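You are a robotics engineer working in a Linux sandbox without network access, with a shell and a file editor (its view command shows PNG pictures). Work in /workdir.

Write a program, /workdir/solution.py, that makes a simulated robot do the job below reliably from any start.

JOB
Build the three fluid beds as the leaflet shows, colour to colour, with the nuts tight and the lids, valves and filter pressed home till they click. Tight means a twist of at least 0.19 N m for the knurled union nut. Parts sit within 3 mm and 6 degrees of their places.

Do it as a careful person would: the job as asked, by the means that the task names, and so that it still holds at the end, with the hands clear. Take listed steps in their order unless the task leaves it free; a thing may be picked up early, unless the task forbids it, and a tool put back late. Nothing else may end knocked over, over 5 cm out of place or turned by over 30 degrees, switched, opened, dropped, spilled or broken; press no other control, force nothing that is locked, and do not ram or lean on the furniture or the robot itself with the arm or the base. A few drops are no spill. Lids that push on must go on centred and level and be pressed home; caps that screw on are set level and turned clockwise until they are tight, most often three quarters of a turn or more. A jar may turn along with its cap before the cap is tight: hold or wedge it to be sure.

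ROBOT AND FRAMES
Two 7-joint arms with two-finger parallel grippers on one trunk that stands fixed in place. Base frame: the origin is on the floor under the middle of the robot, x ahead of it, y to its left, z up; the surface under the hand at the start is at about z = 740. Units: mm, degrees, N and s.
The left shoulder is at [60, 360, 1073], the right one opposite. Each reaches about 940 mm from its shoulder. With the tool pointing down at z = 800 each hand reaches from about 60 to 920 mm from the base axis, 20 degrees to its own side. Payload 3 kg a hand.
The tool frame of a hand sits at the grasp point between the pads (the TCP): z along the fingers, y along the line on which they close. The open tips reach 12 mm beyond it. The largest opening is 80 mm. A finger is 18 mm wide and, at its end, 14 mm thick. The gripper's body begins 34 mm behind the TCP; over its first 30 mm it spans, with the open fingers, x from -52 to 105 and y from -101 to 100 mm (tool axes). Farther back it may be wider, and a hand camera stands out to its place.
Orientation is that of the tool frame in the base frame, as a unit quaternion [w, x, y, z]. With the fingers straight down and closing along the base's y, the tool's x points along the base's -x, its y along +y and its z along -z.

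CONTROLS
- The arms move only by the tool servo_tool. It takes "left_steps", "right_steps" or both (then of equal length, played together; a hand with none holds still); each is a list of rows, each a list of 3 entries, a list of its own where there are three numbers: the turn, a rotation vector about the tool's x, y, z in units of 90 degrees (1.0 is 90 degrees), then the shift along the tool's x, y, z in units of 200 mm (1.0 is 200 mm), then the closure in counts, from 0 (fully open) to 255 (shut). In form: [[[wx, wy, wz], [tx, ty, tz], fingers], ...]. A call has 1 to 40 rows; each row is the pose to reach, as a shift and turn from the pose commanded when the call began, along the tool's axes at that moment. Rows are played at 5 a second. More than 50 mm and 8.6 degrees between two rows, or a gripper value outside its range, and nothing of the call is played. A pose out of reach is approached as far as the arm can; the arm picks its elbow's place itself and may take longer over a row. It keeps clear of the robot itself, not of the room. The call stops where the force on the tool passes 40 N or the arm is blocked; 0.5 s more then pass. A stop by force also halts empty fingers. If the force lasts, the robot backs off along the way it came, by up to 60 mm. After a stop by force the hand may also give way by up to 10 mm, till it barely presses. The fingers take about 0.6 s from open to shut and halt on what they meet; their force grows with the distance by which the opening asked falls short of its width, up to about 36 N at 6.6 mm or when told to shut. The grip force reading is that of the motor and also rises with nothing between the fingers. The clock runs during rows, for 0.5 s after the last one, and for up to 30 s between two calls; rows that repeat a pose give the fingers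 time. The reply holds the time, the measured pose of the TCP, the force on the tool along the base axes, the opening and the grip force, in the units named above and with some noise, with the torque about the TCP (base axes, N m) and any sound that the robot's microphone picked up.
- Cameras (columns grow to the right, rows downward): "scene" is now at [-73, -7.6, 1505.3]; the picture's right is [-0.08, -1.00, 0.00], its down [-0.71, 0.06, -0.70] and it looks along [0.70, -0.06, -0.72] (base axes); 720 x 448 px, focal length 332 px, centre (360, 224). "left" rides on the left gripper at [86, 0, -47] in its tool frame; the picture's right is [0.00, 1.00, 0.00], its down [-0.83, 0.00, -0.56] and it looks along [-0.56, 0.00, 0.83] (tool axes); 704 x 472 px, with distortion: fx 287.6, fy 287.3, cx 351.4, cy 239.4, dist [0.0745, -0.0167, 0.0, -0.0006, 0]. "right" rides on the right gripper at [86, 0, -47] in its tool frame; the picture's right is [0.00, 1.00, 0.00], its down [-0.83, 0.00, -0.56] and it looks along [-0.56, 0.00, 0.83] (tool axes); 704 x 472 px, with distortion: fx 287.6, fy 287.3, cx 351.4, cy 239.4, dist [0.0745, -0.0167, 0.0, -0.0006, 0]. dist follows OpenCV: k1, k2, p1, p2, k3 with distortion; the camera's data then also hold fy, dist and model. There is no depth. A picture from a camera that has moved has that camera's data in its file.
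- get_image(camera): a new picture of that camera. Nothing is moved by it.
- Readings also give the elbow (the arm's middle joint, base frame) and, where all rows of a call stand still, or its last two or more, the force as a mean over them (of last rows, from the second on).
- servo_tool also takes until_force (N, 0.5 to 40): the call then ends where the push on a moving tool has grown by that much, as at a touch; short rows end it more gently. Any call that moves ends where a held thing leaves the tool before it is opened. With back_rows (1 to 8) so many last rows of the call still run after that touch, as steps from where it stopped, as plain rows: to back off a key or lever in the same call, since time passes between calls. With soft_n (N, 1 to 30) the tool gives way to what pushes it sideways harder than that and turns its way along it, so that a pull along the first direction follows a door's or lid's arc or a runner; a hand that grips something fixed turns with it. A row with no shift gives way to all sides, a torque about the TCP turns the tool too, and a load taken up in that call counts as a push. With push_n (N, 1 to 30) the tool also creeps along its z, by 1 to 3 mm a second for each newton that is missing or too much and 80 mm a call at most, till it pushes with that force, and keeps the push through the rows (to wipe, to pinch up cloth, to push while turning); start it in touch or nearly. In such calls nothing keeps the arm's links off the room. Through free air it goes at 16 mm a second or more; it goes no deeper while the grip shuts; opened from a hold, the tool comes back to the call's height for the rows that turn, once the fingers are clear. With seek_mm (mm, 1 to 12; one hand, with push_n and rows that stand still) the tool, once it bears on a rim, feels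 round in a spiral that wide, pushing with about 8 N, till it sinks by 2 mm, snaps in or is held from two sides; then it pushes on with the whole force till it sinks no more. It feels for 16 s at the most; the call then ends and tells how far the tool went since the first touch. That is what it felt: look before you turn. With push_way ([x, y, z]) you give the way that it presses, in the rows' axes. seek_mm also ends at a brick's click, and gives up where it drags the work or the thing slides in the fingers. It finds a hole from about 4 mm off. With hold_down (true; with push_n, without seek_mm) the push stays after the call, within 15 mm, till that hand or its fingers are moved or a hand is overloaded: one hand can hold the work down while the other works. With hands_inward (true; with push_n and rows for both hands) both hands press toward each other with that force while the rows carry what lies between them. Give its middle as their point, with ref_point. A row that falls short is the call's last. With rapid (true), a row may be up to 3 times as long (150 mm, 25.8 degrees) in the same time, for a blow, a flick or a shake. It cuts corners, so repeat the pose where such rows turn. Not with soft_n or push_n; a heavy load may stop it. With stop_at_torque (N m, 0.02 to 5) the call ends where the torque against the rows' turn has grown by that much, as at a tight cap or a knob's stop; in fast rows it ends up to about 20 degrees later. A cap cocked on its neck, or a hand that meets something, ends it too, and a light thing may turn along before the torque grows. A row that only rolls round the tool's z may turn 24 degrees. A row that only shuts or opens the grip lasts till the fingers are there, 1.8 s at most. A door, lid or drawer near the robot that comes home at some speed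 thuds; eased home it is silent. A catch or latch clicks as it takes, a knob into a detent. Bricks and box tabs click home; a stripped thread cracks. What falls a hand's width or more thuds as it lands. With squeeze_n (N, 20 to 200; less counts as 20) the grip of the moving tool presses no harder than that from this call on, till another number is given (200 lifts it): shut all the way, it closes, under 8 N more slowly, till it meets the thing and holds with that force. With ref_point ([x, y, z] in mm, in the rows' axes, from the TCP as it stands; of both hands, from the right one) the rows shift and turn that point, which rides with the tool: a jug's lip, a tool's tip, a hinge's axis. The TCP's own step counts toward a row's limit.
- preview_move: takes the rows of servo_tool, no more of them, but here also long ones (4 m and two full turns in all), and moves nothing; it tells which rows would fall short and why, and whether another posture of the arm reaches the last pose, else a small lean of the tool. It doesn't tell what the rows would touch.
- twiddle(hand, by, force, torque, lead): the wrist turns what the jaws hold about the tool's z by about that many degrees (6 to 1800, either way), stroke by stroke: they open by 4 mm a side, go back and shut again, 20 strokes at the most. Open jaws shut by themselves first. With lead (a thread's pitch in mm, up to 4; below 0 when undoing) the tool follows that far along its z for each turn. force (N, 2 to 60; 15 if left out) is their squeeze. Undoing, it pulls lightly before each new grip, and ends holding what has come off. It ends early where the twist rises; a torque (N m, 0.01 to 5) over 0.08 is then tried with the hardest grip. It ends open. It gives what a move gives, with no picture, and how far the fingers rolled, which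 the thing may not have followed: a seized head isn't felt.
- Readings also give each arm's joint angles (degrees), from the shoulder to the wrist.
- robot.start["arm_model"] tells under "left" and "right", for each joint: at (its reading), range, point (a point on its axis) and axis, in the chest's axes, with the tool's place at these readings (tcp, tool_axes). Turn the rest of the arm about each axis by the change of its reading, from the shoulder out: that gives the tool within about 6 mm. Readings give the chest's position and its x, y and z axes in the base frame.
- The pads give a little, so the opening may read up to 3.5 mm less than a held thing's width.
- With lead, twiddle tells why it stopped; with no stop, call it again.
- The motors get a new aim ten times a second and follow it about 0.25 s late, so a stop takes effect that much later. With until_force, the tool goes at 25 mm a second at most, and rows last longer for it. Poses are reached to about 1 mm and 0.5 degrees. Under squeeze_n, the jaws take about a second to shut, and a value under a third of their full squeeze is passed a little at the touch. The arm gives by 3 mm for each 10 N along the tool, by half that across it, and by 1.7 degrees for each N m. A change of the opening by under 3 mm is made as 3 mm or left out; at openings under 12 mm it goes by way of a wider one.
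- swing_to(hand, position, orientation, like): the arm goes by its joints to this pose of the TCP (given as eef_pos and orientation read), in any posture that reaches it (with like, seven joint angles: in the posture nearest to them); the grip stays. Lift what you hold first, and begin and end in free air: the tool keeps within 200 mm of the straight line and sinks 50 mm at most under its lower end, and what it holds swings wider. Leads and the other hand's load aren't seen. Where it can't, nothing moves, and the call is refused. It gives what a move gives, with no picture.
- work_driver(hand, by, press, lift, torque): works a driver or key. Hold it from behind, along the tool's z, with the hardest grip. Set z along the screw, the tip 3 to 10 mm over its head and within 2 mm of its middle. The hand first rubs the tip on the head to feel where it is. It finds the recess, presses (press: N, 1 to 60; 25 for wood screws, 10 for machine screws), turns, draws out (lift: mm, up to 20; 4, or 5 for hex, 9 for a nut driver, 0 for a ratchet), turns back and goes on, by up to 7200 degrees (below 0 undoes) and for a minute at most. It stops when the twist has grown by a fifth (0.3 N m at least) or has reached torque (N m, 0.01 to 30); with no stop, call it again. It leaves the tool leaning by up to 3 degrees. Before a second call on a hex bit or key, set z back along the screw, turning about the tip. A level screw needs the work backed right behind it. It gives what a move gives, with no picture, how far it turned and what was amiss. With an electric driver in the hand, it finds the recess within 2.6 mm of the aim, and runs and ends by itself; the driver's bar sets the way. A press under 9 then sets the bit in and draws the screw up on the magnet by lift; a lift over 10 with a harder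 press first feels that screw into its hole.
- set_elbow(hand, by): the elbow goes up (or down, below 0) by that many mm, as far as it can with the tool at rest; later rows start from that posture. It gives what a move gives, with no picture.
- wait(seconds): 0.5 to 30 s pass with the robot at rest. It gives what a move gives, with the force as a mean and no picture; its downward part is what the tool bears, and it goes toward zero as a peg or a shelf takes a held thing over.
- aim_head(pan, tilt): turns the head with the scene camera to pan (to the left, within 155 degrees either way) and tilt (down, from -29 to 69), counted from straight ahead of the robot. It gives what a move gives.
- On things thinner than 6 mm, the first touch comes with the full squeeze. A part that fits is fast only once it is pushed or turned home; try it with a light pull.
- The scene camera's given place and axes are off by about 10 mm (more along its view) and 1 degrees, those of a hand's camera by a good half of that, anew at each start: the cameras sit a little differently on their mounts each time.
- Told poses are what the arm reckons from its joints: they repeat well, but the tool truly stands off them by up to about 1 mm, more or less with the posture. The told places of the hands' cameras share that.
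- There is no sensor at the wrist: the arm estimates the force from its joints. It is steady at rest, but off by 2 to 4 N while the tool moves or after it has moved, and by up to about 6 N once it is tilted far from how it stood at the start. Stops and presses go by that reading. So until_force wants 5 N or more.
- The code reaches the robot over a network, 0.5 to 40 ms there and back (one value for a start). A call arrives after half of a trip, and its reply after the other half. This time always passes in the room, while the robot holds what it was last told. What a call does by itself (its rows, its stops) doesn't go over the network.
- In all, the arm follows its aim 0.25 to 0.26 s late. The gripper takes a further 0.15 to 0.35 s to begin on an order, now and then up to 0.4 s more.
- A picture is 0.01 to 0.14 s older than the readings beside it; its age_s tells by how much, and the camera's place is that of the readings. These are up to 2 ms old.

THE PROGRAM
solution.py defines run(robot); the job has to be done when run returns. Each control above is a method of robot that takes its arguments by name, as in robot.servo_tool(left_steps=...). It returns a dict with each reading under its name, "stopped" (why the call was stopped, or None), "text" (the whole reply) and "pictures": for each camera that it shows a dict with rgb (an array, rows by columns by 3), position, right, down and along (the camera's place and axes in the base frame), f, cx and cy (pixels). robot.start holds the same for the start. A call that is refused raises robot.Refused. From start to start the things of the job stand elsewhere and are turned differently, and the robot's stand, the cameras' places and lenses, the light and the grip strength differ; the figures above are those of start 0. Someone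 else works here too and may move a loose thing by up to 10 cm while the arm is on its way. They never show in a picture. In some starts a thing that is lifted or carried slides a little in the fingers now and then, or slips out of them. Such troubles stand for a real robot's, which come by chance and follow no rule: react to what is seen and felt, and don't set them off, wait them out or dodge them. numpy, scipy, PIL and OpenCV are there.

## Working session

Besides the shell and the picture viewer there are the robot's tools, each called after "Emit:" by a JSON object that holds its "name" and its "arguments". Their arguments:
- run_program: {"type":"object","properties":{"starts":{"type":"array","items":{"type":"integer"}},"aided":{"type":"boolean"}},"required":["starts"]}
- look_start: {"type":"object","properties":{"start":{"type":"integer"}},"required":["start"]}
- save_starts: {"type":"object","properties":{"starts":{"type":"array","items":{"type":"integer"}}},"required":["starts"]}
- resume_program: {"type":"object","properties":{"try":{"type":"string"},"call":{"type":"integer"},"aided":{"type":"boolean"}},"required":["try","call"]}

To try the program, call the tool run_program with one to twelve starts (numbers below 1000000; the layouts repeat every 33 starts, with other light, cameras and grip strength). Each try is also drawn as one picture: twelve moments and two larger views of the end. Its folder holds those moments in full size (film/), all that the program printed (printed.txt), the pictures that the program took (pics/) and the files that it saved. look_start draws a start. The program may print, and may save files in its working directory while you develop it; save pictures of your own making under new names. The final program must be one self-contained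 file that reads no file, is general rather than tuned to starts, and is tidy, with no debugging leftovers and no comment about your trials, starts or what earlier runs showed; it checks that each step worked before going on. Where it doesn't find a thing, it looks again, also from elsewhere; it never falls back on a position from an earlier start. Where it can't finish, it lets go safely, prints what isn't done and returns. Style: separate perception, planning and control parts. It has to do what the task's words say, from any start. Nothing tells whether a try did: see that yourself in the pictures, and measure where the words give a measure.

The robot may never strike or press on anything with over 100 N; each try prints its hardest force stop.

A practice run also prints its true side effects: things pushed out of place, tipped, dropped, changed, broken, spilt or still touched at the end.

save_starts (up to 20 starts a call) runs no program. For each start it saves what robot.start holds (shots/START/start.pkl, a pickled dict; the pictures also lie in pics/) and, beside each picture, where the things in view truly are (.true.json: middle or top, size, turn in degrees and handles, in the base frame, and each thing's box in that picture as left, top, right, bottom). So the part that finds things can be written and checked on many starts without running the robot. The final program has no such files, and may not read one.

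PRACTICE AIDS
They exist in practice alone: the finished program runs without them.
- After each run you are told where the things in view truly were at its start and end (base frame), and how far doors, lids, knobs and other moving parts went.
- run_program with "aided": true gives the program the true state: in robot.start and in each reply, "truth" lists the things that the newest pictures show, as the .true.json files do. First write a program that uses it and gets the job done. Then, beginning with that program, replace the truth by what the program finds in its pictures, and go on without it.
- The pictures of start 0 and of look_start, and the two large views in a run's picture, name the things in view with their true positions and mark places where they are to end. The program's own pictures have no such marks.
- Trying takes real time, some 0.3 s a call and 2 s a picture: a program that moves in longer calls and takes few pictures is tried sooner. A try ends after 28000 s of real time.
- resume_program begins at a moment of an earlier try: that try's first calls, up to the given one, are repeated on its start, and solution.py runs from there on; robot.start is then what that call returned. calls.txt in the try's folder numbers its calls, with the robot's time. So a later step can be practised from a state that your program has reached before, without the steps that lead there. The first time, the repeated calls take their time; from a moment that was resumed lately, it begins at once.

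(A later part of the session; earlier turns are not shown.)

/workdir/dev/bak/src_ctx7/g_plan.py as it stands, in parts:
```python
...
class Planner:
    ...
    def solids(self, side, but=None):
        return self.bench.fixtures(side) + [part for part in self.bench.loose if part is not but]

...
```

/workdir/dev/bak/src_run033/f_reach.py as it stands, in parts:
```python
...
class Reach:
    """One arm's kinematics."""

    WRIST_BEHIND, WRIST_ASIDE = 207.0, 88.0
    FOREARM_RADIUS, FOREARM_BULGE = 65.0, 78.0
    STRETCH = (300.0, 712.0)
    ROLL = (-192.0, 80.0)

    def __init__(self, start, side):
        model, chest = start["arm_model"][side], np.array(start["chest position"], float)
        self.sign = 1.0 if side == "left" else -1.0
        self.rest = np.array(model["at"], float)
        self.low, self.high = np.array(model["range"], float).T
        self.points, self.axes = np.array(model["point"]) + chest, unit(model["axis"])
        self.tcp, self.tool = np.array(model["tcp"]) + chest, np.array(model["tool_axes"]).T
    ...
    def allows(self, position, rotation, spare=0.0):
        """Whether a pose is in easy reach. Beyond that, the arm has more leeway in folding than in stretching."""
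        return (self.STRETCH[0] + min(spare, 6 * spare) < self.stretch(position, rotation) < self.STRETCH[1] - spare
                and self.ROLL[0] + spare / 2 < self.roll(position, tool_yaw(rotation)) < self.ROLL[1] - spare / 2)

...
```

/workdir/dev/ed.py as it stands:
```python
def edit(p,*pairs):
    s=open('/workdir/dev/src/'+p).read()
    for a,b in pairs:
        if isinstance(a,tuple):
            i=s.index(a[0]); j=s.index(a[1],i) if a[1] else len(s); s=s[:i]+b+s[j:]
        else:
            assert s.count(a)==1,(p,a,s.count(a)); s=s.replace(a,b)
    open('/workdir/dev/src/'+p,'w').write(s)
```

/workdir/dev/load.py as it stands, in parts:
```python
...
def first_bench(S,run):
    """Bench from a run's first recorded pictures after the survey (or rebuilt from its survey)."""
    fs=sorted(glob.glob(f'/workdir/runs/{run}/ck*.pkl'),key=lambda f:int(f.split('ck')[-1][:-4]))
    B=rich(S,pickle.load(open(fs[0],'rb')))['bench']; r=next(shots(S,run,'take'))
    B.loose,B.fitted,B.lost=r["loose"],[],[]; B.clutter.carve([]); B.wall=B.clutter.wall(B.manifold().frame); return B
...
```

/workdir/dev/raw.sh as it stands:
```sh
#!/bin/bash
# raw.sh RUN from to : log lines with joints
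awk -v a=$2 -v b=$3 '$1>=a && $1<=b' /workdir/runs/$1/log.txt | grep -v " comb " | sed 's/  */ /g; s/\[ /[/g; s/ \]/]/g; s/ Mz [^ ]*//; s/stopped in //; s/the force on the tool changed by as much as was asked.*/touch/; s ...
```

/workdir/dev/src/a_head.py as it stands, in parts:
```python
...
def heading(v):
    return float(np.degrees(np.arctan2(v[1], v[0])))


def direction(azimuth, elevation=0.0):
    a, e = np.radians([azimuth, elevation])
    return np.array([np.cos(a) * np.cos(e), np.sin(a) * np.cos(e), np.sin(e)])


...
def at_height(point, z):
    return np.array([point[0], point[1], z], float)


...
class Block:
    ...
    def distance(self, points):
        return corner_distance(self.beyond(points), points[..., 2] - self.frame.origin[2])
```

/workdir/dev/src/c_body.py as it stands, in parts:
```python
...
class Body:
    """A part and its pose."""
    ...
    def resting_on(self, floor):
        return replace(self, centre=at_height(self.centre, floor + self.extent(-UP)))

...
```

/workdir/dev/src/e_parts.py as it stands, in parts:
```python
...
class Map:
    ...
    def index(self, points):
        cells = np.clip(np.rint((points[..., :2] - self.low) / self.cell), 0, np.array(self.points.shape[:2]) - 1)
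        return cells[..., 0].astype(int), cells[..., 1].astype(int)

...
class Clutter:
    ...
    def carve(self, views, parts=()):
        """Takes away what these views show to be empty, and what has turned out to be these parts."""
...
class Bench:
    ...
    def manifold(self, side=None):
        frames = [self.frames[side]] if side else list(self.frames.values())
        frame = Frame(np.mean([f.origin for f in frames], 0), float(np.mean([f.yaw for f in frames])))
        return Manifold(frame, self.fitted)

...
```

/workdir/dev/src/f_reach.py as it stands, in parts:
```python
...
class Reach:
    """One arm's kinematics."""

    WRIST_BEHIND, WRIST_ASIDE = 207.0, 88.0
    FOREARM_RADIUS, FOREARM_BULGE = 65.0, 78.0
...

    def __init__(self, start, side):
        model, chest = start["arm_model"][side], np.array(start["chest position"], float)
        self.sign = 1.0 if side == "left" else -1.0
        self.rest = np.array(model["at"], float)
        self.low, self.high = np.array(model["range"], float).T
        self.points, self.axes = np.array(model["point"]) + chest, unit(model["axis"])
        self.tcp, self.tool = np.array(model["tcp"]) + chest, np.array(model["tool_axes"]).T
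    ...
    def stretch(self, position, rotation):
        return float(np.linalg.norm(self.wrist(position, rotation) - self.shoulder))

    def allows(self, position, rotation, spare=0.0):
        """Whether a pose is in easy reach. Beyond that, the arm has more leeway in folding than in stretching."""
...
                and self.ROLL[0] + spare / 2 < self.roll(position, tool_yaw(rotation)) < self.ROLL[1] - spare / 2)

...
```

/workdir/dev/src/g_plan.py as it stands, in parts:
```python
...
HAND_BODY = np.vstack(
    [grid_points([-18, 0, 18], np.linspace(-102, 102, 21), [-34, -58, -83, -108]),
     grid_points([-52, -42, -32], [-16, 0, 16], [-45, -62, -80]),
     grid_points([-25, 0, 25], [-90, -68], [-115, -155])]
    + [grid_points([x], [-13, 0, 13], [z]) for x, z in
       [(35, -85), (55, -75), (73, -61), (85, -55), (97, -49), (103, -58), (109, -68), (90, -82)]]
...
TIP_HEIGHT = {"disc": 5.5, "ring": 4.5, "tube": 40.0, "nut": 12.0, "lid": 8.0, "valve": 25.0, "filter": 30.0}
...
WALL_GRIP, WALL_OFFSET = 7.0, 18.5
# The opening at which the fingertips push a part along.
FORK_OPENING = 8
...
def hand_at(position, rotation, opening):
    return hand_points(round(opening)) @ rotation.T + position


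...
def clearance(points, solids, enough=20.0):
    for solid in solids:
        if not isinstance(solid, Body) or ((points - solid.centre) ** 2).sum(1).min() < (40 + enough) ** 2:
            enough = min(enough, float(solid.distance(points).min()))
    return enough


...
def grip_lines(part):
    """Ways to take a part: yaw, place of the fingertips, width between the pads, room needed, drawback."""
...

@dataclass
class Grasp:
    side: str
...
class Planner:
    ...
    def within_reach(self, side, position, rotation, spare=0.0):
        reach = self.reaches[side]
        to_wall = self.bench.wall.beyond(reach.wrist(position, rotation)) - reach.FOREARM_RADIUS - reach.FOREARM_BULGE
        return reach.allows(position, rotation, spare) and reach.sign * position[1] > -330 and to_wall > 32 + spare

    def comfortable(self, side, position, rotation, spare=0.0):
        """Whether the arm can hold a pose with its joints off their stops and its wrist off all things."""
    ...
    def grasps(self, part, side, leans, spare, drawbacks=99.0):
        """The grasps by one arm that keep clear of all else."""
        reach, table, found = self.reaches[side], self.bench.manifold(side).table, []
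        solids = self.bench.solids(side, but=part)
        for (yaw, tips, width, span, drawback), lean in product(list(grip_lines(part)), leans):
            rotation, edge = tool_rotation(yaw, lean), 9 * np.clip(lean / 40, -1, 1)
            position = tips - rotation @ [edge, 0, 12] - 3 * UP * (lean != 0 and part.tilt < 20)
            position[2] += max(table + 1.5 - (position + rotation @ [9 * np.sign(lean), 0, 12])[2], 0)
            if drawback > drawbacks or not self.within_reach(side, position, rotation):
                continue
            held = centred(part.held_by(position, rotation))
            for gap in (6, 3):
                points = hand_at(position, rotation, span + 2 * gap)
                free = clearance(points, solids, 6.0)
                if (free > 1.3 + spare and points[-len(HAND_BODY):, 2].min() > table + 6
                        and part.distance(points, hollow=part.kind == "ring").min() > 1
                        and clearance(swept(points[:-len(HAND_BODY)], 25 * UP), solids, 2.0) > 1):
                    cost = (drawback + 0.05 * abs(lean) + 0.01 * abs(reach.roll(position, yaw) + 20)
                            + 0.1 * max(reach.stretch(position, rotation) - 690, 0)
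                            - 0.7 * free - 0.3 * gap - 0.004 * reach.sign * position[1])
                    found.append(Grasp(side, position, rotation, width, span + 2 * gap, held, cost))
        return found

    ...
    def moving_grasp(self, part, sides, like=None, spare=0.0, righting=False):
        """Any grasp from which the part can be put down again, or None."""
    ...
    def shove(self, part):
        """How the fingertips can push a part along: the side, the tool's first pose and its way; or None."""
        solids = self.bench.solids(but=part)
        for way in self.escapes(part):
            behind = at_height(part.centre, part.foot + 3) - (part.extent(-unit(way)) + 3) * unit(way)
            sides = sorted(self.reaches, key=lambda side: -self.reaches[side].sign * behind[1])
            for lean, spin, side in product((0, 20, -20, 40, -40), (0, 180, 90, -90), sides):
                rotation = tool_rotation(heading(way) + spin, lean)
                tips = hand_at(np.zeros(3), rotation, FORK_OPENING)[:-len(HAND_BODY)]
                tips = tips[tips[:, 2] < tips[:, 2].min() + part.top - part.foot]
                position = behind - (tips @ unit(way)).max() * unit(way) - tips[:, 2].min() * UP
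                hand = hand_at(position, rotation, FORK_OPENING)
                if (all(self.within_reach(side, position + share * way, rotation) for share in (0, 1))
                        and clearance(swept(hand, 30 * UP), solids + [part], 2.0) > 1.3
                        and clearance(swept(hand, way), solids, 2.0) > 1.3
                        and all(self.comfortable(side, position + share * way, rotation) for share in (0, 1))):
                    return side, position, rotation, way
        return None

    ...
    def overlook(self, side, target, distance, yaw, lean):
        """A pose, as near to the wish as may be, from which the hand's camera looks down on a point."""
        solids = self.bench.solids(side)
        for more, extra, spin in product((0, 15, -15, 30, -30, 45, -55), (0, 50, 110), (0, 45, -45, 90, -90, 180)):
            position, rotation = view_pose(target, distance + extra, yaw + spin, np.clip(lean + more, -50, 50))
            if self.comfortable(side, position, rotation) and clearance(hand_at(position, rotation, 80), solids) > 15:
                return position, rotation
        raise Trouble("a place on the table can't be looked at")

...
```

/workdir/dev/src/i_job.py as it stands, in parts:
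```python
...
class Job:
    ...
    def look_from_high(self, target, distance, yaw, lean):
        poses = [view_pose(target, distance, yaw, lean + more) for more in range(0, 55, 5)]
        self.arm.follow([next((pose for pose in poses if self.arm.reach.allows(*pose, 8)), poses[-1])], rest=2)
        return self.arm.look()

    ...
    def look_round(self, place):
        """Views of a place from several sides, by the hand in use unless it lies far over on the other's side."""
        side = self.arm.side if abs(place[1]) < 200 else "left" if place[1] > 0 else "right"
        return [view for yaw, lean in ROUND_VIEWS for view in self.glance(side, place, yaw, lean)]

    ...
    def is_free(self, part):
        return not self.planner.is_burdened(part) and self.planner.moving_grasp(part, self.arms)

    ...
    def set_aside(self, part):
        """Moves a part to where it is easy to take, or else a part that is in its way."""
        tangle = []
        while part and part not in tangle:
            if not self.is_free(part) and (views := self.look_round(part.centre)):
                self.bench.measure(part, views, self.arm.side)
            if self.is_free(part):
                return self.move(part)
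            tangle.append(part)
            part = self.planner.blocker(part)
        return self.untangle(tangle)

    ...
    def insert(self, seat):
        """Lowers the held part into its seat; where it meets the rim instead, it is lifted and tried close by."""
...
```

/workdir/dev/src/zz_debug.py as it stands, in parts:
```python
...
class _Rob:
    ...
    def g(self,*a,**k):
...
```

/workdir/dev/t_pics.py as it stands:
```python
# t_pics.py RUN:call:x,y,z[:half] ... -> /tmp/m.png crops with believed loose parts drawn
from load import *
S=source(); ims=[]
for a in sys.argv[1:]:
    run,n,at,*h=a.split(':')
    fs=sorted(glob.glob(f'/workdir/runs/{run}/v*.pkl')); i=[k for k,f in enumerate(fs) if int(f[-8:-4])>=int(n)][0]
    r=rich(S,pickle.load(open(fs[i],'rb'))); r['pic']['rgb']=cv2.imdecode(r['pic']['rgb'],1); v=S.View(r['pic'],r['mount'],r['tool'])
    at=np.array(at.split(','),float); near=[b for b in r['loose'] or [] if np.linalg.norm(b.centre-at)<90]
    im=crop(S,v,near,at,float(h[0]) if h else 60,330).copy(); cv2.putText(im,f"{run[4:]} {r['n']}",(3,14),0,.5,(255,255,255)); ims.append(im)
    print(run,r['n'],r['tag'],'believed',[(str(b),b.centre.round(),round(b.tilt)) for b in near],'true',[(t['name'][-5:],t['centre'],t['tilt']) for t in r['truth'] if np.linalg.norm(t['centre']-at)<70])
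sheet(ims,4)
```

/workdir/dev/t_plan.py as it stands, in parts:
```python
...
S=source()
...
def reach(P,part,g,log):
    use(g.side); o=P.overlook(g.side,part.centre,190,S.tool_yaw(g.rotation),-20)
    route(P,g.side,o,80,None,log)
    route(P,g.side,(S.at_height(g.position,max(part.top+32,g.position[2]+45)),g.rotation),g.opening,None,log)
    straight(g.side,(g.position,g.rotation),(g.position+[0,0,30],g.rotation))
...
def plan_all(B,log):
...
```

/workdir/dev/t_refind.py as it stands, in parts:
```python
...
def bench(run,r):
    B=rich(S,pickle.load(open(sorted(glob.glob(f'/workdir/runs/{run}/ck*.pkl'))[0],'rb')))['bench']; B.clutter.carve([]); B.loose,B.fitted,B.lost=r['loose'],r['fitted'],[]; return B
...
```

```bash
cd /workdir/dev; cat ed.py; cat > /tmp/e.py <<'E'
import sys; sys.path.insert(0,'/workdir/dev')
from ed import edit
edit('f_reach.py',
("    STRETCH = (300.0, 712.0)\n    ROLL = (-192.0, 80.0)","    STRETCH = (300.0, 718.0)\n    ROLL = (-200.0, 80.0)"),
("""        return (self.STRETCH[0] + min(spare, 6 * spare) < self.stretch(position, rotation) < self.STRETCH[1] - spare
""","""        least, most = self.STRETCH[0] + min(spare, 6 * spare), self.STRETCH[1] - max(spare, spare / 5)
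        return (least < self.stretch(position, rotation) < most
"""))
edit('c_body.py',("self.frame.origin[2])\n\n@dataclass(eq=False)\nclass Body","self.frame.origin[2])\n\n\n@dataclass(eq=False)\nclass Body"))
edit('i_job.py',("self.arm.reach.allows(*pose, 8)","self.arm.reach.allows(*pose, 14)"),
("""            if not self.is_free(part) and (views := self.look_round(part.centre)):
""","""            if not self.is_free(part) and (views := self.look_round(part.centre)):
                self.bench.clutter.carve(views)
"""))
edit('g_plan.py',
("""# The opening at which the fingertips push""","""# Distances from the shoulder: beyond the first, few grasps are left to choose from, and beyond the second none.
FAR, OUT_OF_REACH = 880.0, 970.0
# The opening at which the fingertips push"""),
("""@dataclass
class Grasp:""",'''def far_grip_lines(part, outward):
    """More ways to take a flat part that lies far out: a little short of its middle, or off to one side."""
    if part.kind in ("disc", "lid", "nut") and abs(part.axis[2]) > 0.99:
        tips, width = at_height(part.centre, part.foot + TIP_HEIGHT[part.kind]), 2 * part.radius
        for yaw, short, aside in product(range(-40, 41, 5), (0, 5), (0, -6, 6)):
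            place = tips - short * direction(outward + yaw) + aside * direction(outward + yaw + 90)
            for flip in (0, 180):
                yield outward + yaw + flip, place, width, width + 2 * abs(aside), 0.6 + 0.3 * (short + abs(aside))


@dataclass
class Grasp:'''),
("""        solids = self.bench.solids(side, but=part)
        for (yaw, tips, width, span, drawback), lean in product(list(grip_lines(part)), leans):
""","""        solids, away = self.bench.solids(side, but=part), part.centre - reach.shoulder
        lines = list(grip_lines(part)) if np.linalg.norm(away) < OUT_OF_REACH else []
        if lines and np.linalg.norm(away) > FAR:
            lines += far_grip_lines(part, heading(away))
        for (yaw, tips, width, span, drawback), lean in product(lines, leans):
"""),
("""            for gap in (6, 3):
                points""","""            for gap in (min(6, 40 - span / 2), 3):
                points"""),
("""                if (all(self.within_reach(side, position + share * way, rotation) for share in (0, 1))
""","""                if (hand[-len(HAND_BODY):, 2].min() > part.foot + 6
                        and all(self.within_reach(side, position + share * way, rotation) for share in (0, 1))
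"""),
("""            if self.comfortable(side, position, rotation) and clearance(hand_at(position, rotation, 80), solids) > 15:
""","""            if (self.reaches[side].allows(position, rotation, 7) and self.comfortable(side, position, rotation)
                    and clearance(hand_at(position, rotation, 80), solids) > 15):
"""))
E
python /tmp/e.py; cat > t_far.py <<'E'
from t_plan import *
for run in sys.argv[1].split(','):
  B=first_bench(S,run); B.loose=[]; P=S.Planner(B,RE); m=B.manifold(); o=m.frame.origin
  for kind in sys.argv[2].split(','):
    sg=-1 if kind in('nut','tube') else 1; ys=[o[1]+sg*d for d in range(230,400,20)]
    print(run,kind,o.round(),'y',*[round(y) for y in ys])
    for x in range(955,865,-15):
        row=[]; t=time.time()
        for y in ys:
            p=S.Body(kind,np.array([x,y,0.]),colour='green').resting_on(m.table); g=P.moving_grasp(p,RE)
            row.append(f'{lean(g.rotation):4d}' if g else '   -')
        print(x,*row,'%.0fs'%(time.time()-t),flush=True)
E
(timeout 500 python t_far.py 033_start18 disc,nut,ring,tube > /tmp/o1 &  timeout 500 python t_far.py 032_start11 lid,nut,ring,tube > /tmp/o2; wait; cat /tmp/o1 /tmp/o2)
```

```text
def edit(p,*pairs):
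    s=open('/workdir/dev/src/'+p).read()
    for a,b in pairs:
        if isinstance(a,tuple):
            i=s.index(a[0]); j=s.index(a[1],i) if a[1] else len(s); s=s[:i]+b+s[j:]
        else:
            assert s.count(a)==1,(p,a,s.count(a)); s=s.replace(a,b)
    open('/workdir/dev/src/'+p,'w').write(s)
033_start18 disc [627.  86. 769.] y 316 336 356 376 396 416 436 456 476
955    -    -    -    -    -    -    -    -    - 0s
940    -    -    -    -  -47  -47  -47  -47  -47 0s
925    -    -   30  -47   30   30   30   30   30 1s
910    -   30   30   30   30   30   30   30   30 1s
895    -   30   30   30   30   30   30   30   30 1s
880   30   20   20   20   20   20   20   20   20 1s
033_start18 nut [627.  86. 769.] y -144 -164 -184 -204 -224 -244 -264 -284 -304
955    -    -    -    -    -    -    -    -    - 0s
940    -    -    -    -    -  -47  -47  -47  -47 0s
925    -    -    -    -    -   30   30   30   30 1s
910    -    -  -47   30   30   30   30   30   30 1s
895    -    -   30   30   30   30   30   30   30 1s
880    -   30   30   30   30   20   20   20   20 1s
033_start18 ring [627.  86. 769.] y 316 336 356 376 396 416 436 456 476
955    -    -    -    -    -    -    -    -    - 1s
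940    -    -    -    -  -47  -47  -47  -47  -47 1s
925    -   30   30   30   30   30   30   30   30 1s
910    -   30   30   30   30   30   30   30   30 1s
895   30   30   30   30   30   30   30   30   30 2s
880   30   20   20   20   20   20   20   20   20 2s
033_start18 tube [627.  86. 769.] y -144 -164 -184 -204 -224 -244 -264 -284 -304
955    -    -    -    -    -    -  -47   42   42 0s
940    -    -    -   42   42   42   42   42   42 1s
925    -    -   42   42   42   42   42   42   42 1s
910    -    -   42   42   42   30   30   30   30 1s
895    -   42   30   30   30   30   30   30   20 1s
880   42   30   30   20   20   20   20   20   20 1s
032_start11 lid [676.  35. 769.] y 265 285 305 325 345 365 385 405 425
955    -    -    -    -    -    -    -    -    - 0s
940    -  -47  -47  -47  -47  -47  -47  -47  -47 1s
925    -   30   30   30   30   30   30   30   30 1s
910   30   30   30   30   30   30   30   30   30 1s
895   30   30   30   30   30   30   30   30   30 1s
880   20   20   20   20   20   20   20   20   20 1s
032_start11 nut [676.  35. 769.] y -195 -215 -235 -255 -275 -295 -315 -335 -355
955    -    -    -    -    -    -    -    -    - 0s
940    -    -    -  -47  -47  -47  -47  -47  -47 0s
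925    -    -    -   30   30   30   30   30   30 1s
910  -47   30   30   30   30   30   30   30   30 1s
895   30   30   30   30   30   30   30   30   30 1s
880   30   30   20   20   20   20   20   20   20 1s
032_start11 ring [676.  35. 769.] y 265 285 305 325 345 365 385 405 425
955    -    -    -    -  -47  -47    -    -    - 1s
940  -47  -47  -47  -47  -47  -47  -47  -47  -47 1s
925   30   30   30   30   30   30   30   30   30 1s
910   30   30   30   30   30   30   30   30   30 1s
895   30   30   30   30   30   30   30   30   30 2s
880   20   20   20   20   20   20   20   20   20 2s
032_start11 tube [676.  35. 769.] y -195 -215 -235 -255 -275 -295 -315 -335 -355
955    -    -    -  -47  -47   42   42   42   42 0s
940    -    -    -   42   42   42   42   42   42 1s
925   42   42   42   42   42   42   42   42   42 1s
910   42   42   42   30   30   30   30   30   30 1s
895   30   30   30   30   30   30   20   20   20 1s
880   20   20   20   20   20   20   20   20   20 1sTraceback (most recent call last):
  File "/tmp/e.py", line 9, in <module>
    edit('c_body.py',("self.frame.origin[2])\n\n@dataclass(eq=False)\nclass Body","self.frame.origin[2])\n\n\n@dataclass(eq=False)\nclass Body"))
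    ~~~~^^^^^^^^^^^^^^^^^^^^^^^^^^^^^^^^^^^^^^^^^^^^^^^^^^^^^^^^^^^^^^^^^^^^^^^^^^^^^^^^^^^^^^^^^^^^^^^^^^^^^^^^^^^^^^^^^^^^^^^^^^^^^^^^^^^^^^^^^
  File "/workdir/dev/ed.py", line 7, in edit
    assert s.count(a)==1,(p,a,s.count(a)); s=s.replace(a,b)
           ^^^^^^^^^^^^^
AssertionError: ('c_body.py', 'self.frame.origin[2])\n\n@dataclass(eq=False)\nclass Body', 0)
```

```bash
cd /workdir/dev; grep -n "class Block\|class Body" src/*.py; tail -3 src/a_head.py; python - <<'E'
s=open('/tmp/e.py').read()
i=s.index("edit('f_reach.py'"); j=s.index("edit('i_job.py'")
open('/tmp/e.py','w').write(s[:i]+s[j:])
E
python /tmp/e.py && (timeout 500 python t_far.py 033_start18 disc,nut > /tmp/o1 &  timeout 500 python t_far.py 032_start11 lid,nut > /tmp/o2; wait; cat /tmp/o1 /tmp/o2)
```

```text
src/a_head.py:132:class Block:
src/c_body.py:2:class Body:
    def distance(self, points):
        return corner_distance(self.beyond(points), points[..., 2] - self.frame.origin[2])

033_start18 disc [627.  86. 769.] y 316 336 356 376 396 416 436 456 476
955    -    -    -    -  -47  -47    -    -    - 2s
940    -    -    -    -  -47  -47  -47  -47  -47 3s
925    -   30   30   30   30   30   30   30   30 5s
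910    -   30   30   30   30   30   30   30   30 7s
895    -   30   30   30   30   30   30   30   30 9s
880   30   20   20   20   20   20   20   20   20 11s
033_start18 nut [627.  86. 769.] y -144 -164 -184 -204 -224 -244 -264 -284 -304
955    -    -    -    -    -    -    -  -47  -47 1s
940    -    -    -    -  -47  -47  -47  -47  -47 3s
925    -    -    -  -47  -47   30   30   30   30 4s
910    -    -   30   30   30   30   30   30   30 6s
895    -   30   30   30   30   30   30   30   30 8s
880  -47   30   30   30   30   20   20   20   20 9s
032_start11 lid [676.  35. 769.] y 265 285 305 325 345 365 385 405 425
955    -    -    -  -47  -47  -47  -47  -47  -47 2s
940    -  -47  -47  -47  -47  -47  -47  -47  -47 4s
925   30   30   30   30   30   30   30   30   30 6s
910   30   30   30   30   30   30   30   30   30 8s
895   30   30   30   30   30   30   30   30   30 11s
880   20   20   20   20   20   20   20   20   20 13s
032_start11 nut [676.  35. 769.] y -195 -215 -235 -255 -275 -295 -315 -335 -355
955    -    -    -    -  -47  -47  -47  -47  -47 2s
940    -    -    -  -47  -47  -47  -47  -47  -47 3s
925  -47   30   30   30   30   30   30   30   30 5s
910  -47   30   30   30   30   30   30   30   30 7s
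895   30   30   30   30   30   30   30   30   30 10s
880   30   30   20   20   20   20   20   20   20 12s
```

```bash
cd /workdir/dev; cat > /tmp/a.py <<'E'
import sys; sys.path.insert(0,'/workdir/dev')
import t_plan
from t_plan import *
class L(list):
    def append(s,x): print(round(time.time()-t0),x,end=' | ',flush=True)
t0=time.time()
B=first_bench(S,sys.argv[1]); plan_all(B,L())
E
(timeout 400 python /tmp/a.py 032_start11 > /tmp/o1 2>&1 & timeout 400 python /tmp/a.py 033_start18 >/tmp/o2 2>&1; wait; cut -c1-1500 /tmp/o1; echo; cut -c1-1500 /tmp/o2)
```

```text
0 dl13 | 1 dl20 | 1 dl22 | 1 rl11 | 2 [ring 857,204 l l20 w7] | 3 rl13 | 5 blk | 11 blk | 13 blk | 

0 dl18 | 6 NOWAY(l [922.6  382.99 786.56] l30->[421.65  85.79 778.55] l30 disc 4s) | 6 [disc 927,381 l l30 w45] | 6 dl9 | 6 dl12 | 7 rl11 | 7 rl20 | 8 rl22 | 23 tr25 | 23 tr24 | 24 tr13 | 30 [nut 925,-200 r l-47 w59] | 30 nr18 | 31 nr19 | 31 nr18 | 31 Nr50:38 | 32 Nr50:11 | 32 Nr38:32 | 32 ll12 | 33 [lid 691,71 l l20 w47] | 34 ll11 | 34 ll25 | 37 [valve 652,249 l l10 w36] | 39 [valve 730,241 l l0 w17] | 40 vl15 | 40 vl18 | 43 [valve 701,-22 r l10 w36] | 43 vr18 | 47 [filter 560,-110 r l0 w55] | 47 fr15 | 
```

```bash
cd /workdir; W=190 dev/raw.sh 033_start40 314 346
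```

```text
314 look inspect
314 seen orange tube [626.6 -109.8 821.1] t0 h-126 rise 0.0 true [628.0, -110.0, 820.0] tilt 0 err [-1.4 0.2 1.1]
314 CKPT 9 0
314 persist nut [0. 95. 23.7] t0 h0
314 find_missing
314 fit nut [0. 95. 23.7] t0 h0
314 take nut [654.9 -227.1 750.3] t1 h62 
315 . servo r 12 [669.3 -173.6 866.2] F [-0.8 3.1 1.7] w 79.7 q [18 36 4 96 -21 62 -42] 
316 look take
316 measure nut [654.9 -227.1 750.3] t1 h62 right
316 -> nut [655.2 -226.4 750.5] t0 h0 true [655.0, -227.0, 749.0] tilt 0 err [0.2 0.6 1.5]
317 . servo r 2 [669.3 -173.7 866.4] F [-0.8 3. 1.7] w 69.7 q [18 36 4 96 -21 62 -42] 
318 . servo r 6 [655.7 -226.8 810.2] F [0.4 2.3 1.5] w 69.7 q [3 34 10 113 -10 34 -56] 
319 look take
319 measure nut [655.2 -226.4 750.5] t0 h0 right
319 -> nut [655. -226.9 750.5] t0 h0 true [655.0, -227.0, 749.0] tilt 0 err [-0. 0.1 1.5]
319 grip nut [655. -226.9 750.5] t0 h0 
320 . servo r 3 [654.5 -227.1 810.1] F [0.8 1.9 2.] w 69.7 q [3 33 10 114 -10 33 -56] 
321 . servo r 11 until_f [654.3 -227.4 764.6] F [0.7 2.4 0.8] w 69.7 q [4 39 8 112 -11 29 -55] 
322 . servo r 3 [655.3 -226.4 765.6] F [0.1 2.4 1.1] w 69.7 q [4 39 9 112 -11 30 -56] 
323 . servo r 3 [655.3 -226.3 765.7] F [0.1 2.4 1.2] w 69.7 q [4 39 9 112 -11 30 -56] 
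324 . servo r 3 [655.5 -227. 764.7] F [0.5 2. 1.6] w 69.7 q [4 39 8 112 -11 30 -55] 
325 . servo r 2 [654.9 -227. 764.9] F [0.7 1.9 1.5] w 58.5 q [4 39 8 112 -11 30 -55] 
326 . servo r 3 until_f [654.3 -226.7 794.5] F [0.3 0.7 -0.3] w 58.5 q [3 36 9 113 -10 33 -55] 
326 held nut [-0.2 -0. 14.4] t180 h0 right yaw 75 lean 0 open 71
326 insert nut [0. 95. 23.7] t0 h0
326 line_up nut [0. 95. 23.7] t0 h0
327 . servo r 28 [627. 80.4 898.3] F [-0.5 1.2 -0.5] w 58.5 q [31 41 8 84 -7 56 -3] 
328 . servo r 2 [626.9 80.3 898.5] F [-0.5 1.2 -0.4] w 58.5 q [31 41 8 84 -7 56 -3] 
329 look line_up
329 inhand nut [-0.2 -0. 14.4] -> [-0.5 -0.5 14.5] swing 0.2 tilt 0.3 true [628.0, 80.0, 883.0] tilt 0 err [-0.4 0.2 1.]
329 lined aim [626.8 80.1 806.8] nominal [626.9 80.2 792.7] depth 55.0
330 . servo r 4 [626.2 80.1 879.3] F [0.3 0.3 1.] w 58.5 q [31 43 8 84 -7 55 -3] 
331 . servo r 16 until_f [626.4 80. 821.] F [1.5 2.3 1.7] w 58.5 q [32 48 8 83 -8 50 -3] 
332 . servo r 2 [626.7 80.1 822.1] F [0.5 0.6 4.] w 68.3 q [32 48 8 84 -8 50 -3] 
333 . servo r 6 [626.1 80.7 885.6] F [0. 1.6 -0.2] w 68.3 q [31 42 9 84 -7 55 -3] 
333 check nut [0. 95. 23.7] t0 h0
333 inspect nut [0. 95. 32.7] t0 h0
334 . servo r 7 [625. 79.3 896.5] F [0.2 0.4 1.3] w 68.3 q [39 34 -1 102 -8 26 20] 
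335 . servo r 2 [625. 79.4 896.5] F [0.2 0.4 1.2] w 80.1 q [39 34 -1 102 -8 26 20] 
336 look inspect
337 . servo r 10 [624.5 81.3 896.2] F [0.4 1.1 1.4] w 80.1 q [56 39 -18 93 -8 42 72] 
338 look inspect
339 . servo r 7 [624.9 80.2 897.] F [1.2 0.8 1.7] w 80.1 q [49 36 -12 99 -10 32 48] 
340 look inspect
340 TROUBLE the nut is not in its seat
340 find_missing
340 check nut [0. 95. 23.7] t0 h0
340 inspect nut [0. 95. 32.7] t0 h0
341 . servo r 7 [625.2 79.6 896.3] F [0.3 1. 0.9] w 80.1 q [38 34 0 102 -9 26 20] 
342 look inspect
343 . servo r 10 [624.8 81.2 896.2] F [0.5 0.8 1.5] w 80.1 q [56 39 -18 93 -8 42 73] 
344 look inspect
345 . servo r 7 [624.7 80.2 896.6] F [-0.1 1.6 1.4] w 80.1 q [49 36 -11 99 -10 32 49] 
346 look inspect
346 TROUBLE the nut is not in its seat
346 look_round [626.5 79.8 801.2]
```

```bash
cd /workdir/dev; rm -f /tmp/m.png; timeout 200 python t_pics.py 033_start40:329:627,80,840:90 033_start40:336:627,80,800:120 033_start40:338:627,80,800:120 033_start40:348:660,110,770:150 | cut -c1-600; grep -n -B1 -A32 "insert purple tube" ../runs/033_start40/log.txt | sed 's/  */ /g; s/ Mz [^ ]*//; s/ q \[[^]]*\]//' | cut -c1-170 | head -24
```

```text
033_start40 329 line_up believed [] true [(' ring', [627.0, 80.0, 785.0], 0), (' tube', [627.0, 80.0, 820.0], 0), (' disc', [627.0, 80.0, 776.0], 0), ('n nut', [628.0, 80.0, 883.0], 0)]
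033_start40 336 inspect believed [] true [(' ring', [627.0, 80.0, 785.0], 0), (' disc', [628.0, 80.0, 776.0], 0)]
033_start40 338 inspect believed [] true [(' ring', [627.0, 80.0, 785.0], 0), (' disc', [628.0, 80.0, 776.0], 0)]
033_start40 348 look_round believed [('valve', array([588., 147., 748.]), 83)] true [(' ring', [627.0, 80.0, 785.0], 0), (' disc', [628.0, 80.0, 776.0], 0)]
380- 241 408 held purple tube [-0.3 -0. 21.4] t180 h0 right yaw 15 lean 0 open 52
381: 241 408 insert purple tube [ 0. 95. 52.] t0 h0
382- 241 408 line_up purple tube [ 0. 95. 52.] t0 h0
383- 242 414 . servo r 27 [626.6 80.8 870. ] F [-0.4 0.8 0. ] w 39.4 
384- 243 415 . servo r 2 [626.7 80.7 869.9] F [-0.4 0.6 0.1] w 39.4 
385- 244 415 look line_up
386- 244 415 inhand purple tube [-0.3 -0. 21.4] -> [-0.2 -0.8 21.2] swing 0.0 tilt 0.5 true [627.0, 80.0, 848.0] tilt 0 err [-0.2 0.1 0.7]
387- 244 415 lined aim [626.5 80.3 821. ] nominal [626.9 80.2 821. ] depth 2.4
388- 245 416 . servo r 4 [626. 81.8 847.3] F [0.2 1. 1.2] w 39.4 
389- 246 417 . servo r 3 [626. 80.5 847.1] F [1.2 1.4 1.1] w 39.4 
390- 247 419 . servo r 3 [626.7 81.4 847.6] F [0.7 0.8 1.2] w 39.4 
391- 248 420 . servo r 6 until_f [626.8 81.2 842.1] F [0.5 1.2 2.3] w 39.4 STOP stopped in row 6 (right hand): the force on the tool changed by as much as was asked; the 
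392- 249 422 . servo r 2 [626.7 81.2 842. ] F [0.4 1.4 2.2] w 49.5 
393- 250 423 . servo r 3 [626.7 81.3 873.6] F [-0.5 0.8 0.4] w 49.5 
394- 250 423 check purple tube [ 0. 95. 52.] t0 h0
395- 250 423 inspect purple tube [ 0. 95. 52.] t0 h0
396- 251 425 . servo r 7 [624.8 79.9 916.5] F [0. 0.6 0.7] w 49.5 
397- 252 426 . servo r 2 [624.8 79.9 916.4] F [-0.1 0.7 0.7] w 80.1 
398- 253 426 look inspect
399- 253 426 seen purple tube [626.9 80.3 821.2] t0 h-101 rise 0.2 true [627.0, 80.0, 820.0] tilt 0 err [-0.1 0.3 1.2]
400- 253 426 CKPT 7 0
401- 253 426 persist green tube [ 0. 0. 52.] t0 h0
402- 253 426 find_missing
403- 253 426 fit green tube [ 0. 0. 52.] t0 h0
```

View /tmp/m.png

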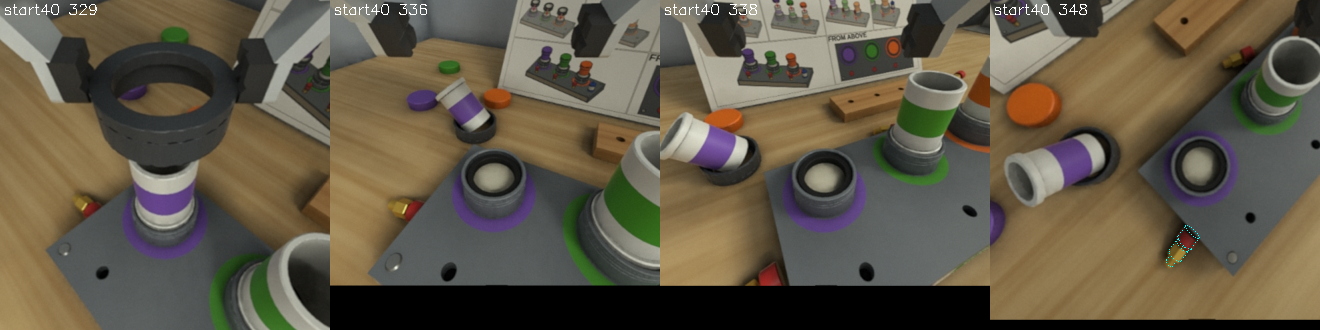

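```bash
cd /workdir; awk '$1>=346' runs/033_start40/log.txt | grep -v "\. servo\|\. swing\|look \|find_missing" | sed 's/  */ /g' | cut -c1-150 | head -36; sed -n '/^    def is_taken/,/^class Bench/p' dev/src/e_parts.py | tail -n +12
```

```text
 346 570 TROUBLE the nut is not in its seat
 346 570 look_round [626.5 79.8 801.2]
 383 695 fit nut [ 0. 95. 23.7] t0 h0
 383 695 set_aside nut [249.8 276.7 769.5] t89 h159
 383 695 take nut [249.8 276.7 769.5] t89 h159 
 394 718 TROUBLE the right arm was stopped: out of reach
 394 718 fit nut [ 0. 95. 23.7] t0 h0
 394 718 set_aside nut [249.8 276.7 769.5] t89 h159
 394 718 take nut [249.8 276.7 769.5] t89 h159 
 398 729 TROUBLE the right arm was stopped: out of reach
 398 729 fit nut [ 0. 95. 23.7] t0 h0
 398 729 set_aside nut [249.8 276.7 769.5] t89 h159
 398 729 take nut [249.8 276.7 769.5] t89 h159 
 402 738 TROUBLE the right arm was stopped: out of reach
 402 738 fit nut [ 0. 95. 23.7] t0 h0
 402 738 set_aside nut [249.8 276.7 769.5] t89 h159
 402 738 take nut [249.8 276.7 769.5] t89 h159 
 405 746 measure nut [249.8 276.7 769.5] t89 h159 right
 405 746 TROUBLE the nut is no longer where it was
 405 746 fit nut [ 0. 95. 23.7] t0 h0
 405 746 set_aside nut [240.3 366.2 770.5] t91 h-0
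 405 746 take nut [240.3 366.2 770.5] t91 h-0 
 414 763 measure nut [240.3 366.2 770.5] t91 h-0 left
 414 763 -> nut [240.8 369.3 769.5] t90 h0 true [718.0, 153.0, 749.0] tilt 180 err [-477.2 216.3 20.5]
 417 767 measure nut [240.8 369.3 769.5] t90 h0 left
 417 767 TROUBLE the nut is no longer where it was
 417 767 look_round [240.8 369.3 769.5]
 436 827 fit nut [ 0. 95. 23.7] t0 h0
 436 827 set_aside nut [251. 279.7 769.5] t92 h-21
 436 827 take nut [251. 279.7 769.5] t92 h-21 
 438 832 measure nut [251. 279.7 769.5] t92 h-21 left
 438 832 TROUBLE the nut is no longer where it was
 438 832 fit nut [ 0. 95. 23.7] t0 h0
 438 832 set_aside nut [245.8 93.2 769.5] t100 h0
 438 832 take nut [245.8 93.2 769.5] t100 h0 
 440 836 measure nut [245.8 93.2 769.5] t100 h0 left
    def colour_maps(self, patch, names):
        maps = {}
        for height in {SPOTS[kind][0] for kind, _ in names}:
            level = [(kind, colour) for kind, colour in names if SPOTS[kind][0] == height]
            colours = [colour or KEY_COLOUR[kind] for kind, colour in level]
            maps.update(zip(level, patch.blend(self.views, self.floor_at(patch.points) + height,
                                               lambda view: [likeness(view, colour) for colour in colours],
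                                               self.manifold, slanting=level[0][0] == "tube")))
        return maps

    def find(self, wanted, propped):
        """Adds the wanted parts, counted by (kind, colour), to those known as far as they are found; gives them all."""
        patch = Map(self.bench.low, self.bench.high, 3.0)
        maps = self.colour_maps(patch, wanted)
        for kind, colour in sorted(wanted, key=lambda name: list(SPOTS).index(name[0])):
            count, fair = wanted[kind, colour], []
            spots = [spot for spot in colour_spots(patch, maps[kind, colour], kind)
                     if not self.is_taken(kind, spot, propped)]
            for spot in spots[:count + (5 if propped else 8)]:
                body, merit = self.examine(kind, colour, spot, propped)
                if merit > FAIR_MERIT + 0.08 * propped and not self.is_taken(kind, body.centre, propped):
                    rivals = [fit for fit in fair if flat_distance(body.centre, fit[0].centre) < 16]
                    fair = [fit for fit in fair if fit not in rivals] + [max(rivals + [(body, merit)], key=merit_of)]
                if sum(merit > SURE_MERIT + 0.08 * propped for _, merit in fair) >= count:
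                    break
            self.known += [body for body, _ in sorted(fair, key=merit_of)[-count:]]
        return self.known


class Bench:
```

```bash
cd /workdir; sed -n '1,/^class Clutter/p' dev/src/e_parts.py
```

```text
# ======================================================================================
# Perception: the parts and what else is on the table
# ======================================================================================

# How a part shows in a map of its key colour: height, inner and outer radius, weight of the surround.
SPOTS = {"lid": (15, 0, 22, 0.8), "tube": (33, 0, 22, 0), "nut": (15, 20, 30, 0.8), "disc": (7, 0, 22, 0.8),
         "filter": (15, 0, 28, 0), "valve": (7, 0, 8, 0.8), "ring": (7, 16, 23, 0.8)}
FAIR_MERIT, SURE_MERIT = 0.47, 0.62


def vantage(sight, slanting):
    """How well a camera sees along this line: the nearer and steeper the better, but a tube's band needs a slant."""
    height, aside = sight[..., 2], np.hypot(sight[..., 0], sight[..., 1])
    return 300 * (np.minimum(height, 2 * aside) if slanting else height) / (height ** 2 + aside ** 2)


class Map:
    """A patch of the table seen from above."""

    def __init__(self, low, high, cell):
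        self.low, self.cell = np.array(low[:2], float), cell
        xs, ys = (np.arange(low[i], high[i], cell) for i in range(2))
        self.points = np.stack(np.broadcast_arrays(xs[:, None], ys[None], 0.0), -1)

    def index(self, points):
        cells = np.clip(np.rint((points[..., :2] - self.low) / self.cell), 0, np.array(self.points.shape[:2]) - 1)
        return cells[..., 0].astype(int), cells[..., 1].astype(int)

    def blend(self, views, heights, images_of, manifold, slanting=False):
        """Means of several images of each view over a surface, in favour of the views with the best vantage."""
        points = self.points + np.multiply.outer(heights, UP)
        total, weights = 0.0, 1e-3
        for view in views:
            pixels, sight = view.project(points), view.place - points
            seen = view.lookup(view.clear, pixels) > 0
            seen[seen] = ~manifold.hides(points[seen], view.place)
            weight = seen * vantage(sight, slanting) ** 3
            total = total + weight * np.array([view.lookup(image, pixels) for image in images_of(view)])
            weights = weights + weight
        return (total / weights).astype(np.float32)


def unhidden(view, points, screens):
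    return view.sees(points) & ~np.any([screen.hides(points, view.place) for screen in screens], 0)


def colour_match(view, body, screens, shifts=np.zeros((1, 3))):
    """How well the part's colours fill its shape and end at its outline, for each shift of it.

    Also gives how fully the part and its key colour show, from 0 to 1.
    """
    sight = unit(body.centre - view.place)
    u, v = Body("", body.centre, sight).across()
    steps = np.linspace(-1, 1, 37) * (max(body.extent(way) for way in (u, v, -u, -v)) + 5)
    rays = unit(body.centre - view.place + steps[:, None, None] * u + steps[None, :, None] * v)
    depth, layer = body.hits(view.place, rays)
    solid = np.isfinite(depth)
    points = view.place + rays * np.where(solid, depth, np.linalg.norm(body.centre - view.place))[..., None]
    shown, pixels = unhidden(view, points, screens), view.project(points)
    halo = shown & ~solid & (cv2.dilate(solid.astype(np.uint8), np.ones((5, 5), np.uint8)) > 0)
    moves = (view.project(body.centre + shifts) - view.project(body.centre))[:, None]
    total, key, weights, share = np.zeros(len(shifts)), np.zeros(len(shifts)), 1e-9, 0.0
    for colour in {entry[4] for entry in body.layers}:
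        patch = shown & np.isin(layer, [i for i, entry in enumerate(body.layers) if entry[4] == colour])
        if patch.any() and halo.any():
            image, weight = likeness(view, body.paint(colour)), np.sqrt(patch.sum())
            inside, outside = (view.lookup(image, pixels[area] + moves).mean(1, dtype=float)
                               for area in (patch, halo))
            total, weights = total + weight * (inside - outside), weights + weight
            if colour == KEY_COLOUR[body.kind]:
                key, share = inside - outside, min((shown & solid).sum() / solid.sum(), 7 * patch.sum() / solid.sum())
    return np.minimum(total / weights, 3 * key), float(share)


def mean_match(views, body, screens, shifts=np.zeros((1, 3))):
    matches, shares = zip(*(colour_match(view, body, screens, shifts) for view in views))
    return np.dot(shares, matches) / max(sum(shares), 0.3)


def fit_body(views, body, screens, slack, reaches=(5, 3, 2, 2)):
    """Lays a part's outline on the pictures' edges.

    `slack` is how far it may be off sideways, in height and in tilt. Gives the fitted part, and for
    each point of its outline that shows, the clarity of the nearest edge and its distance in pixels.
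    """
    start = body
    weight = 1 / np.r_[slack[0], slack[0], slack[1], np.radians([slack[2]] * 2)] ** 2
    for reach in reaches:
        found, pivots = [np.zeros((0, 7))], np.array(body.across())
        for view in views:
            points, tangents = body.outline(view.place, 1.2 if body.radius < 15 else 2.5)
            shown = unhidden(view, points, screens)
            if shown.any():
                offset, gain, clarity = view.find_edges(points[shown], tangents[shown], reach)
                tilting = np.cross(points[shown] - body.centre, gain) @ pivots.T
                found.append(np.column_stack([gain, tilting, offset, clarity]))
        rows, (offsets, clarity) = np.vstack(found)[:, :5], np.vstack(found).T[5:]
        if len(rows) < 15:
            return body, np.zeros(1), np.zeros(1)
        trust = np.sqrt(clarity)
        step = robust_step(rows * trust[:, None], offsets * trust, 0.3 * reach * (trust + 1e-6), weight,
                           np.r_[start.centre - body.centre, pivots @ np.cross(body.axis, start.axis)])
        body = replace(body, centre=body.centre + step[:3],
                       axis=Rotation.from_rotvec(step[3:] @ pivots).apply(body.axis))
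    return body, clarity, np.abs(offsets - rows @ step)


def resting_axes(kind, propped):
    """The ways in which a part can point when it rests freely, or propped on other things."""
    two_sided = kind in ("disc", "ring")
    axes = [UP] if two_sided else [UP, -UP]
    if propped or not two_sided:
        axes += [direction(azimuth, LYING_SLOPE.get(kind, 0.0)) for azimuth in range(0, 360, 20)]
    if propped:
        axes += [direction(azimuth, sign * slope) for sign in (1, -1)[:2 - two_sided]
                 for slope, step in ((18, 20), (37, 24), (56, 30), (73, 60)) for azimuth in range(0, 360, step)]
    return axes


def key_offset(kind):
    """Where along its axis a part shows its key colour."""
    return float(np.mean([layer[:2] for layer in SHAPES[kind] if layer[4] == KEY_COLOUR[kind]]))


def best_views(views, point, screens, slanting):
    """The three nearest views that show the place round this point, steeply or at a slant."""
    probes = circle(point, 18, 8)[0]

    def worth(view):
        return unhidden(view, probes, screens).mean() ** 2 * vantage(view.place - point, slanting)

    return sorted((view for view in views if worth(view) > 0), key=worth, reverse=True)[:3]


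def colour_spots(patch, image, kind):
    """Places where a blended colour map looks like this kind of part, the likeliest first."""
    _, inner, outer, contrast = SPOTS[kind]
    steps = np.arange(-18, 19) * patch.cell
    radial = np.hypot(steps[:, None], steps[None])
    core = (radial >= inner) & (radial <= outer)
    around = ~core & (radial < outer + 8)
    response = cv2.filter2D(image, -1, core / core.sum() - contrast * around / around.sum())
    response = cv2.GaussianBlur(response, (0, 0), 0.5 if contrast else 3.0)
    peaks = np.argwhere((response >= maximum_filter(response, 13)) & (response > 0.03))
    return [patch.points[i, j] for i, j in sorted(peaks, key=lambda ij: -response[tuple(ij)])]


def refine(views, body, screens):
    """Fits a part that rests near the given pose; gives it and its merit from 0 to 1."""
    body, clarity, misses = fit_body(views, body, screens, (20.0, 1.0, 3.0 if body.tilt < 5 else 15.0))
    on_edges = np.mean((clarity > 0) & (misses < 1))
    return body, float(np.sqrt(on_edges * max(mean_match(views, body, screens)[0], 0.25 * on_edges)))


def merit_of(fit):
    return fit[1]


def at_rest(body, eye, floor):
    """The part as it would rest freely on this floor and look most alike from the eye."""
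    lying = direction(heading(body.axis), LYING_SLOPE.get(body.kind, 0.0))
    resting = replace(body, axis=max((UP, -UP, lying), key=lambda axis: axis @ body.axis)).resting_on(floor)
    rise, sight = resting.centre[2] - body.centre[2], eye - body.centre
    return replace(resting, centre=body.centre + sight * rise / sight[2])


def settled(body, eye, floor):
    """The part at rest, if that is near its pose."""
    resting = at_rest(body, eye, floor)
    near = angle_between(resting.axis, body.axis) < 8 and -3 < resting.centre[2] - body.centre[2] < 6
    return resting if near else body.resting_on(max(floor, body.foot))


def best_fit(view, guesses, screens, slack):
    """Fits guesses at a part's pose to one close view, in favour of the first; None if the part isn't there."""
    fits = []
    for guess in guesses:
        body, clarity, misses = fit_body([view], guess, screens, slack, (8, 6, 4, 3, 2, 2))
        match, on_edges = mean_match([view], body, screens)[0], np.mean((clarity > 0) & (misses < 1))
        if on_edges > 0.35 and on_edges + match > 0.74:
            favour = 1.12 if guess is guesses[0] else 1.0
            fits.append((body, favour * np.mean(clarity * np.exp(-misses ** 2)) * (match + 0.5)))
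    return max(fits, key=merit_of, default=(None, 0))[0]


def find_held(view, held, pose):
    """How a part sits in the tool's frame, and whether it has left the pose in which it was gripped."""
    pads, slides = np.array([0.0, 0.0, 6.0]), grid_points(range(-8, 9, 2), [0], range(-4, 27, 2))
    guesses = []
    for swing in range(-60, 61, 10):
        pivot = turn([0, 1, 0], swing)
        swung = held.carried(pads - pivot @ pads, pivot)
        match = colour_match(view, swung.carried(*pose), [], slides @ (pose[1] @ pivot).T)[0]
        match -= 0.005 * np.linalg.norm(slides, axis=1)
        guesses.append((match.max(), replace(swung, centre=swung.centre + pivot @ slides[match.argmax()])))
    sight = unit(held.centre - CAMERA_PLACE)
    guesses = [held] + [replace(body, centre=body.centre + depth * sight) for depth in (-4, 0, 4)
                        for _, body in sorted(guesses, key=lambda guess: -guess[0])[:3]]
    seen = best_fit(view, [body.carried(*pose) for body in guesses], [], (1.0, 1.0, 3.0))
    if seen is None:
        return held, True
    seen = seen.held_by(*pose)
    seen.axis = centred(seen).axis
    depth = (seen.centre - held.centre) @ sight
    across = seen.centre - held.centre - depth * sight
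    slid = np.linalg.norm(across[::2]) > 4 or angle_between(seen.axis, held.axis) > 11
    if not slid:  # One picture tells little of the depth and the swing, so changes in them count for less.
        seen.centre += ((0.25 if held.kind == "valve" else 0.5) * np.clip(depth, -3, 3) - depth) * sight
        seen.axis = unit(seen.axis + 4 * held.axis)
    return seen, slid


def find_seated(view, seat, manifold):
    """The part in a seat, which may stand too high or cocked there; None if the seat is empty."""
    place = manifold.frame.to_base(seat.centre)
    if seat.kind == "ring":  # A socket's rim looks much like a ring, but doesn't hide the disc's edge.
        edge = circle(place - 4 * UP, 19.5, 60)[0]
        dark = view.lookup(likeness(view, "black"), view.project(edge[unhidden(view, edge, [manifold])]))
        if dark.sum() <= 0.7 * len(dark):
            return None
    guesses = [replace(seat, centre=place + rise * UP) for rise in (0, 3, 6, 9, 12, 16, 20)]
    if seat.kind in ("valve", "filter"):
        mouth = at_height(place, manifold.frame.origin[2])
        leans = [turn(direction(azimuth), 10) for azimuth in range(0, 360, 45)]
        guesses += [guess.carried(mouth - lean @ mouth, lean) for guess in guesses[:4] for lean in leans]
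    return best_fit(view, guesses, [manifold], (0.1, 5.0, 3.0))


def find_rack(views, manifold):
    """The valve rack, told from the table's wood by its row of holes; None if it isn't there."""
    frame = Frame(at_height(manifold.frame.origin, manifold.table + RACK_HEIGHT), manifold.frame.yaw)
    pattern = np.array([[0, y, 0] for y in RACK_HOLE_Y])
    for span, cell, yaws in ((360, 2.5, np.arange(-90, 90, 3)), (5, 0.5, np.arange(-3, 3.1, 0.25))):
        patch = Map(frame.origin - span - 90, frame.origin + span + 90, max(cell, 1.0))
        _, blue, light = patch.blend(views, frame.origin[2], hues, manifold)
        size = round(10 / patch.cell)
        rim = cv2.circle(np.zeros((2 * size + 1,) * 2, np.uint8), (size, size), size, 1)
        holes = np.clip(cv2.erode(light, rim) - light, 0, 0.5) * (cv2.dilate(blue, rim) < 0.12)
        holes = cv2.GaussianBlur(holes, (0, 0), 3 / patch.cell)

        def score(origins, rotation):
            return holes[patch.index(origins + pattern @ rotation.T)].mean(1)

        frame, merit = best_frame(score, frame.origin, (span, span), cell, frame.yaw + yaws)
    return Block(frame, RACK_X, RACK_Y) if merit > 0.15 else None


class Clutter:
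```

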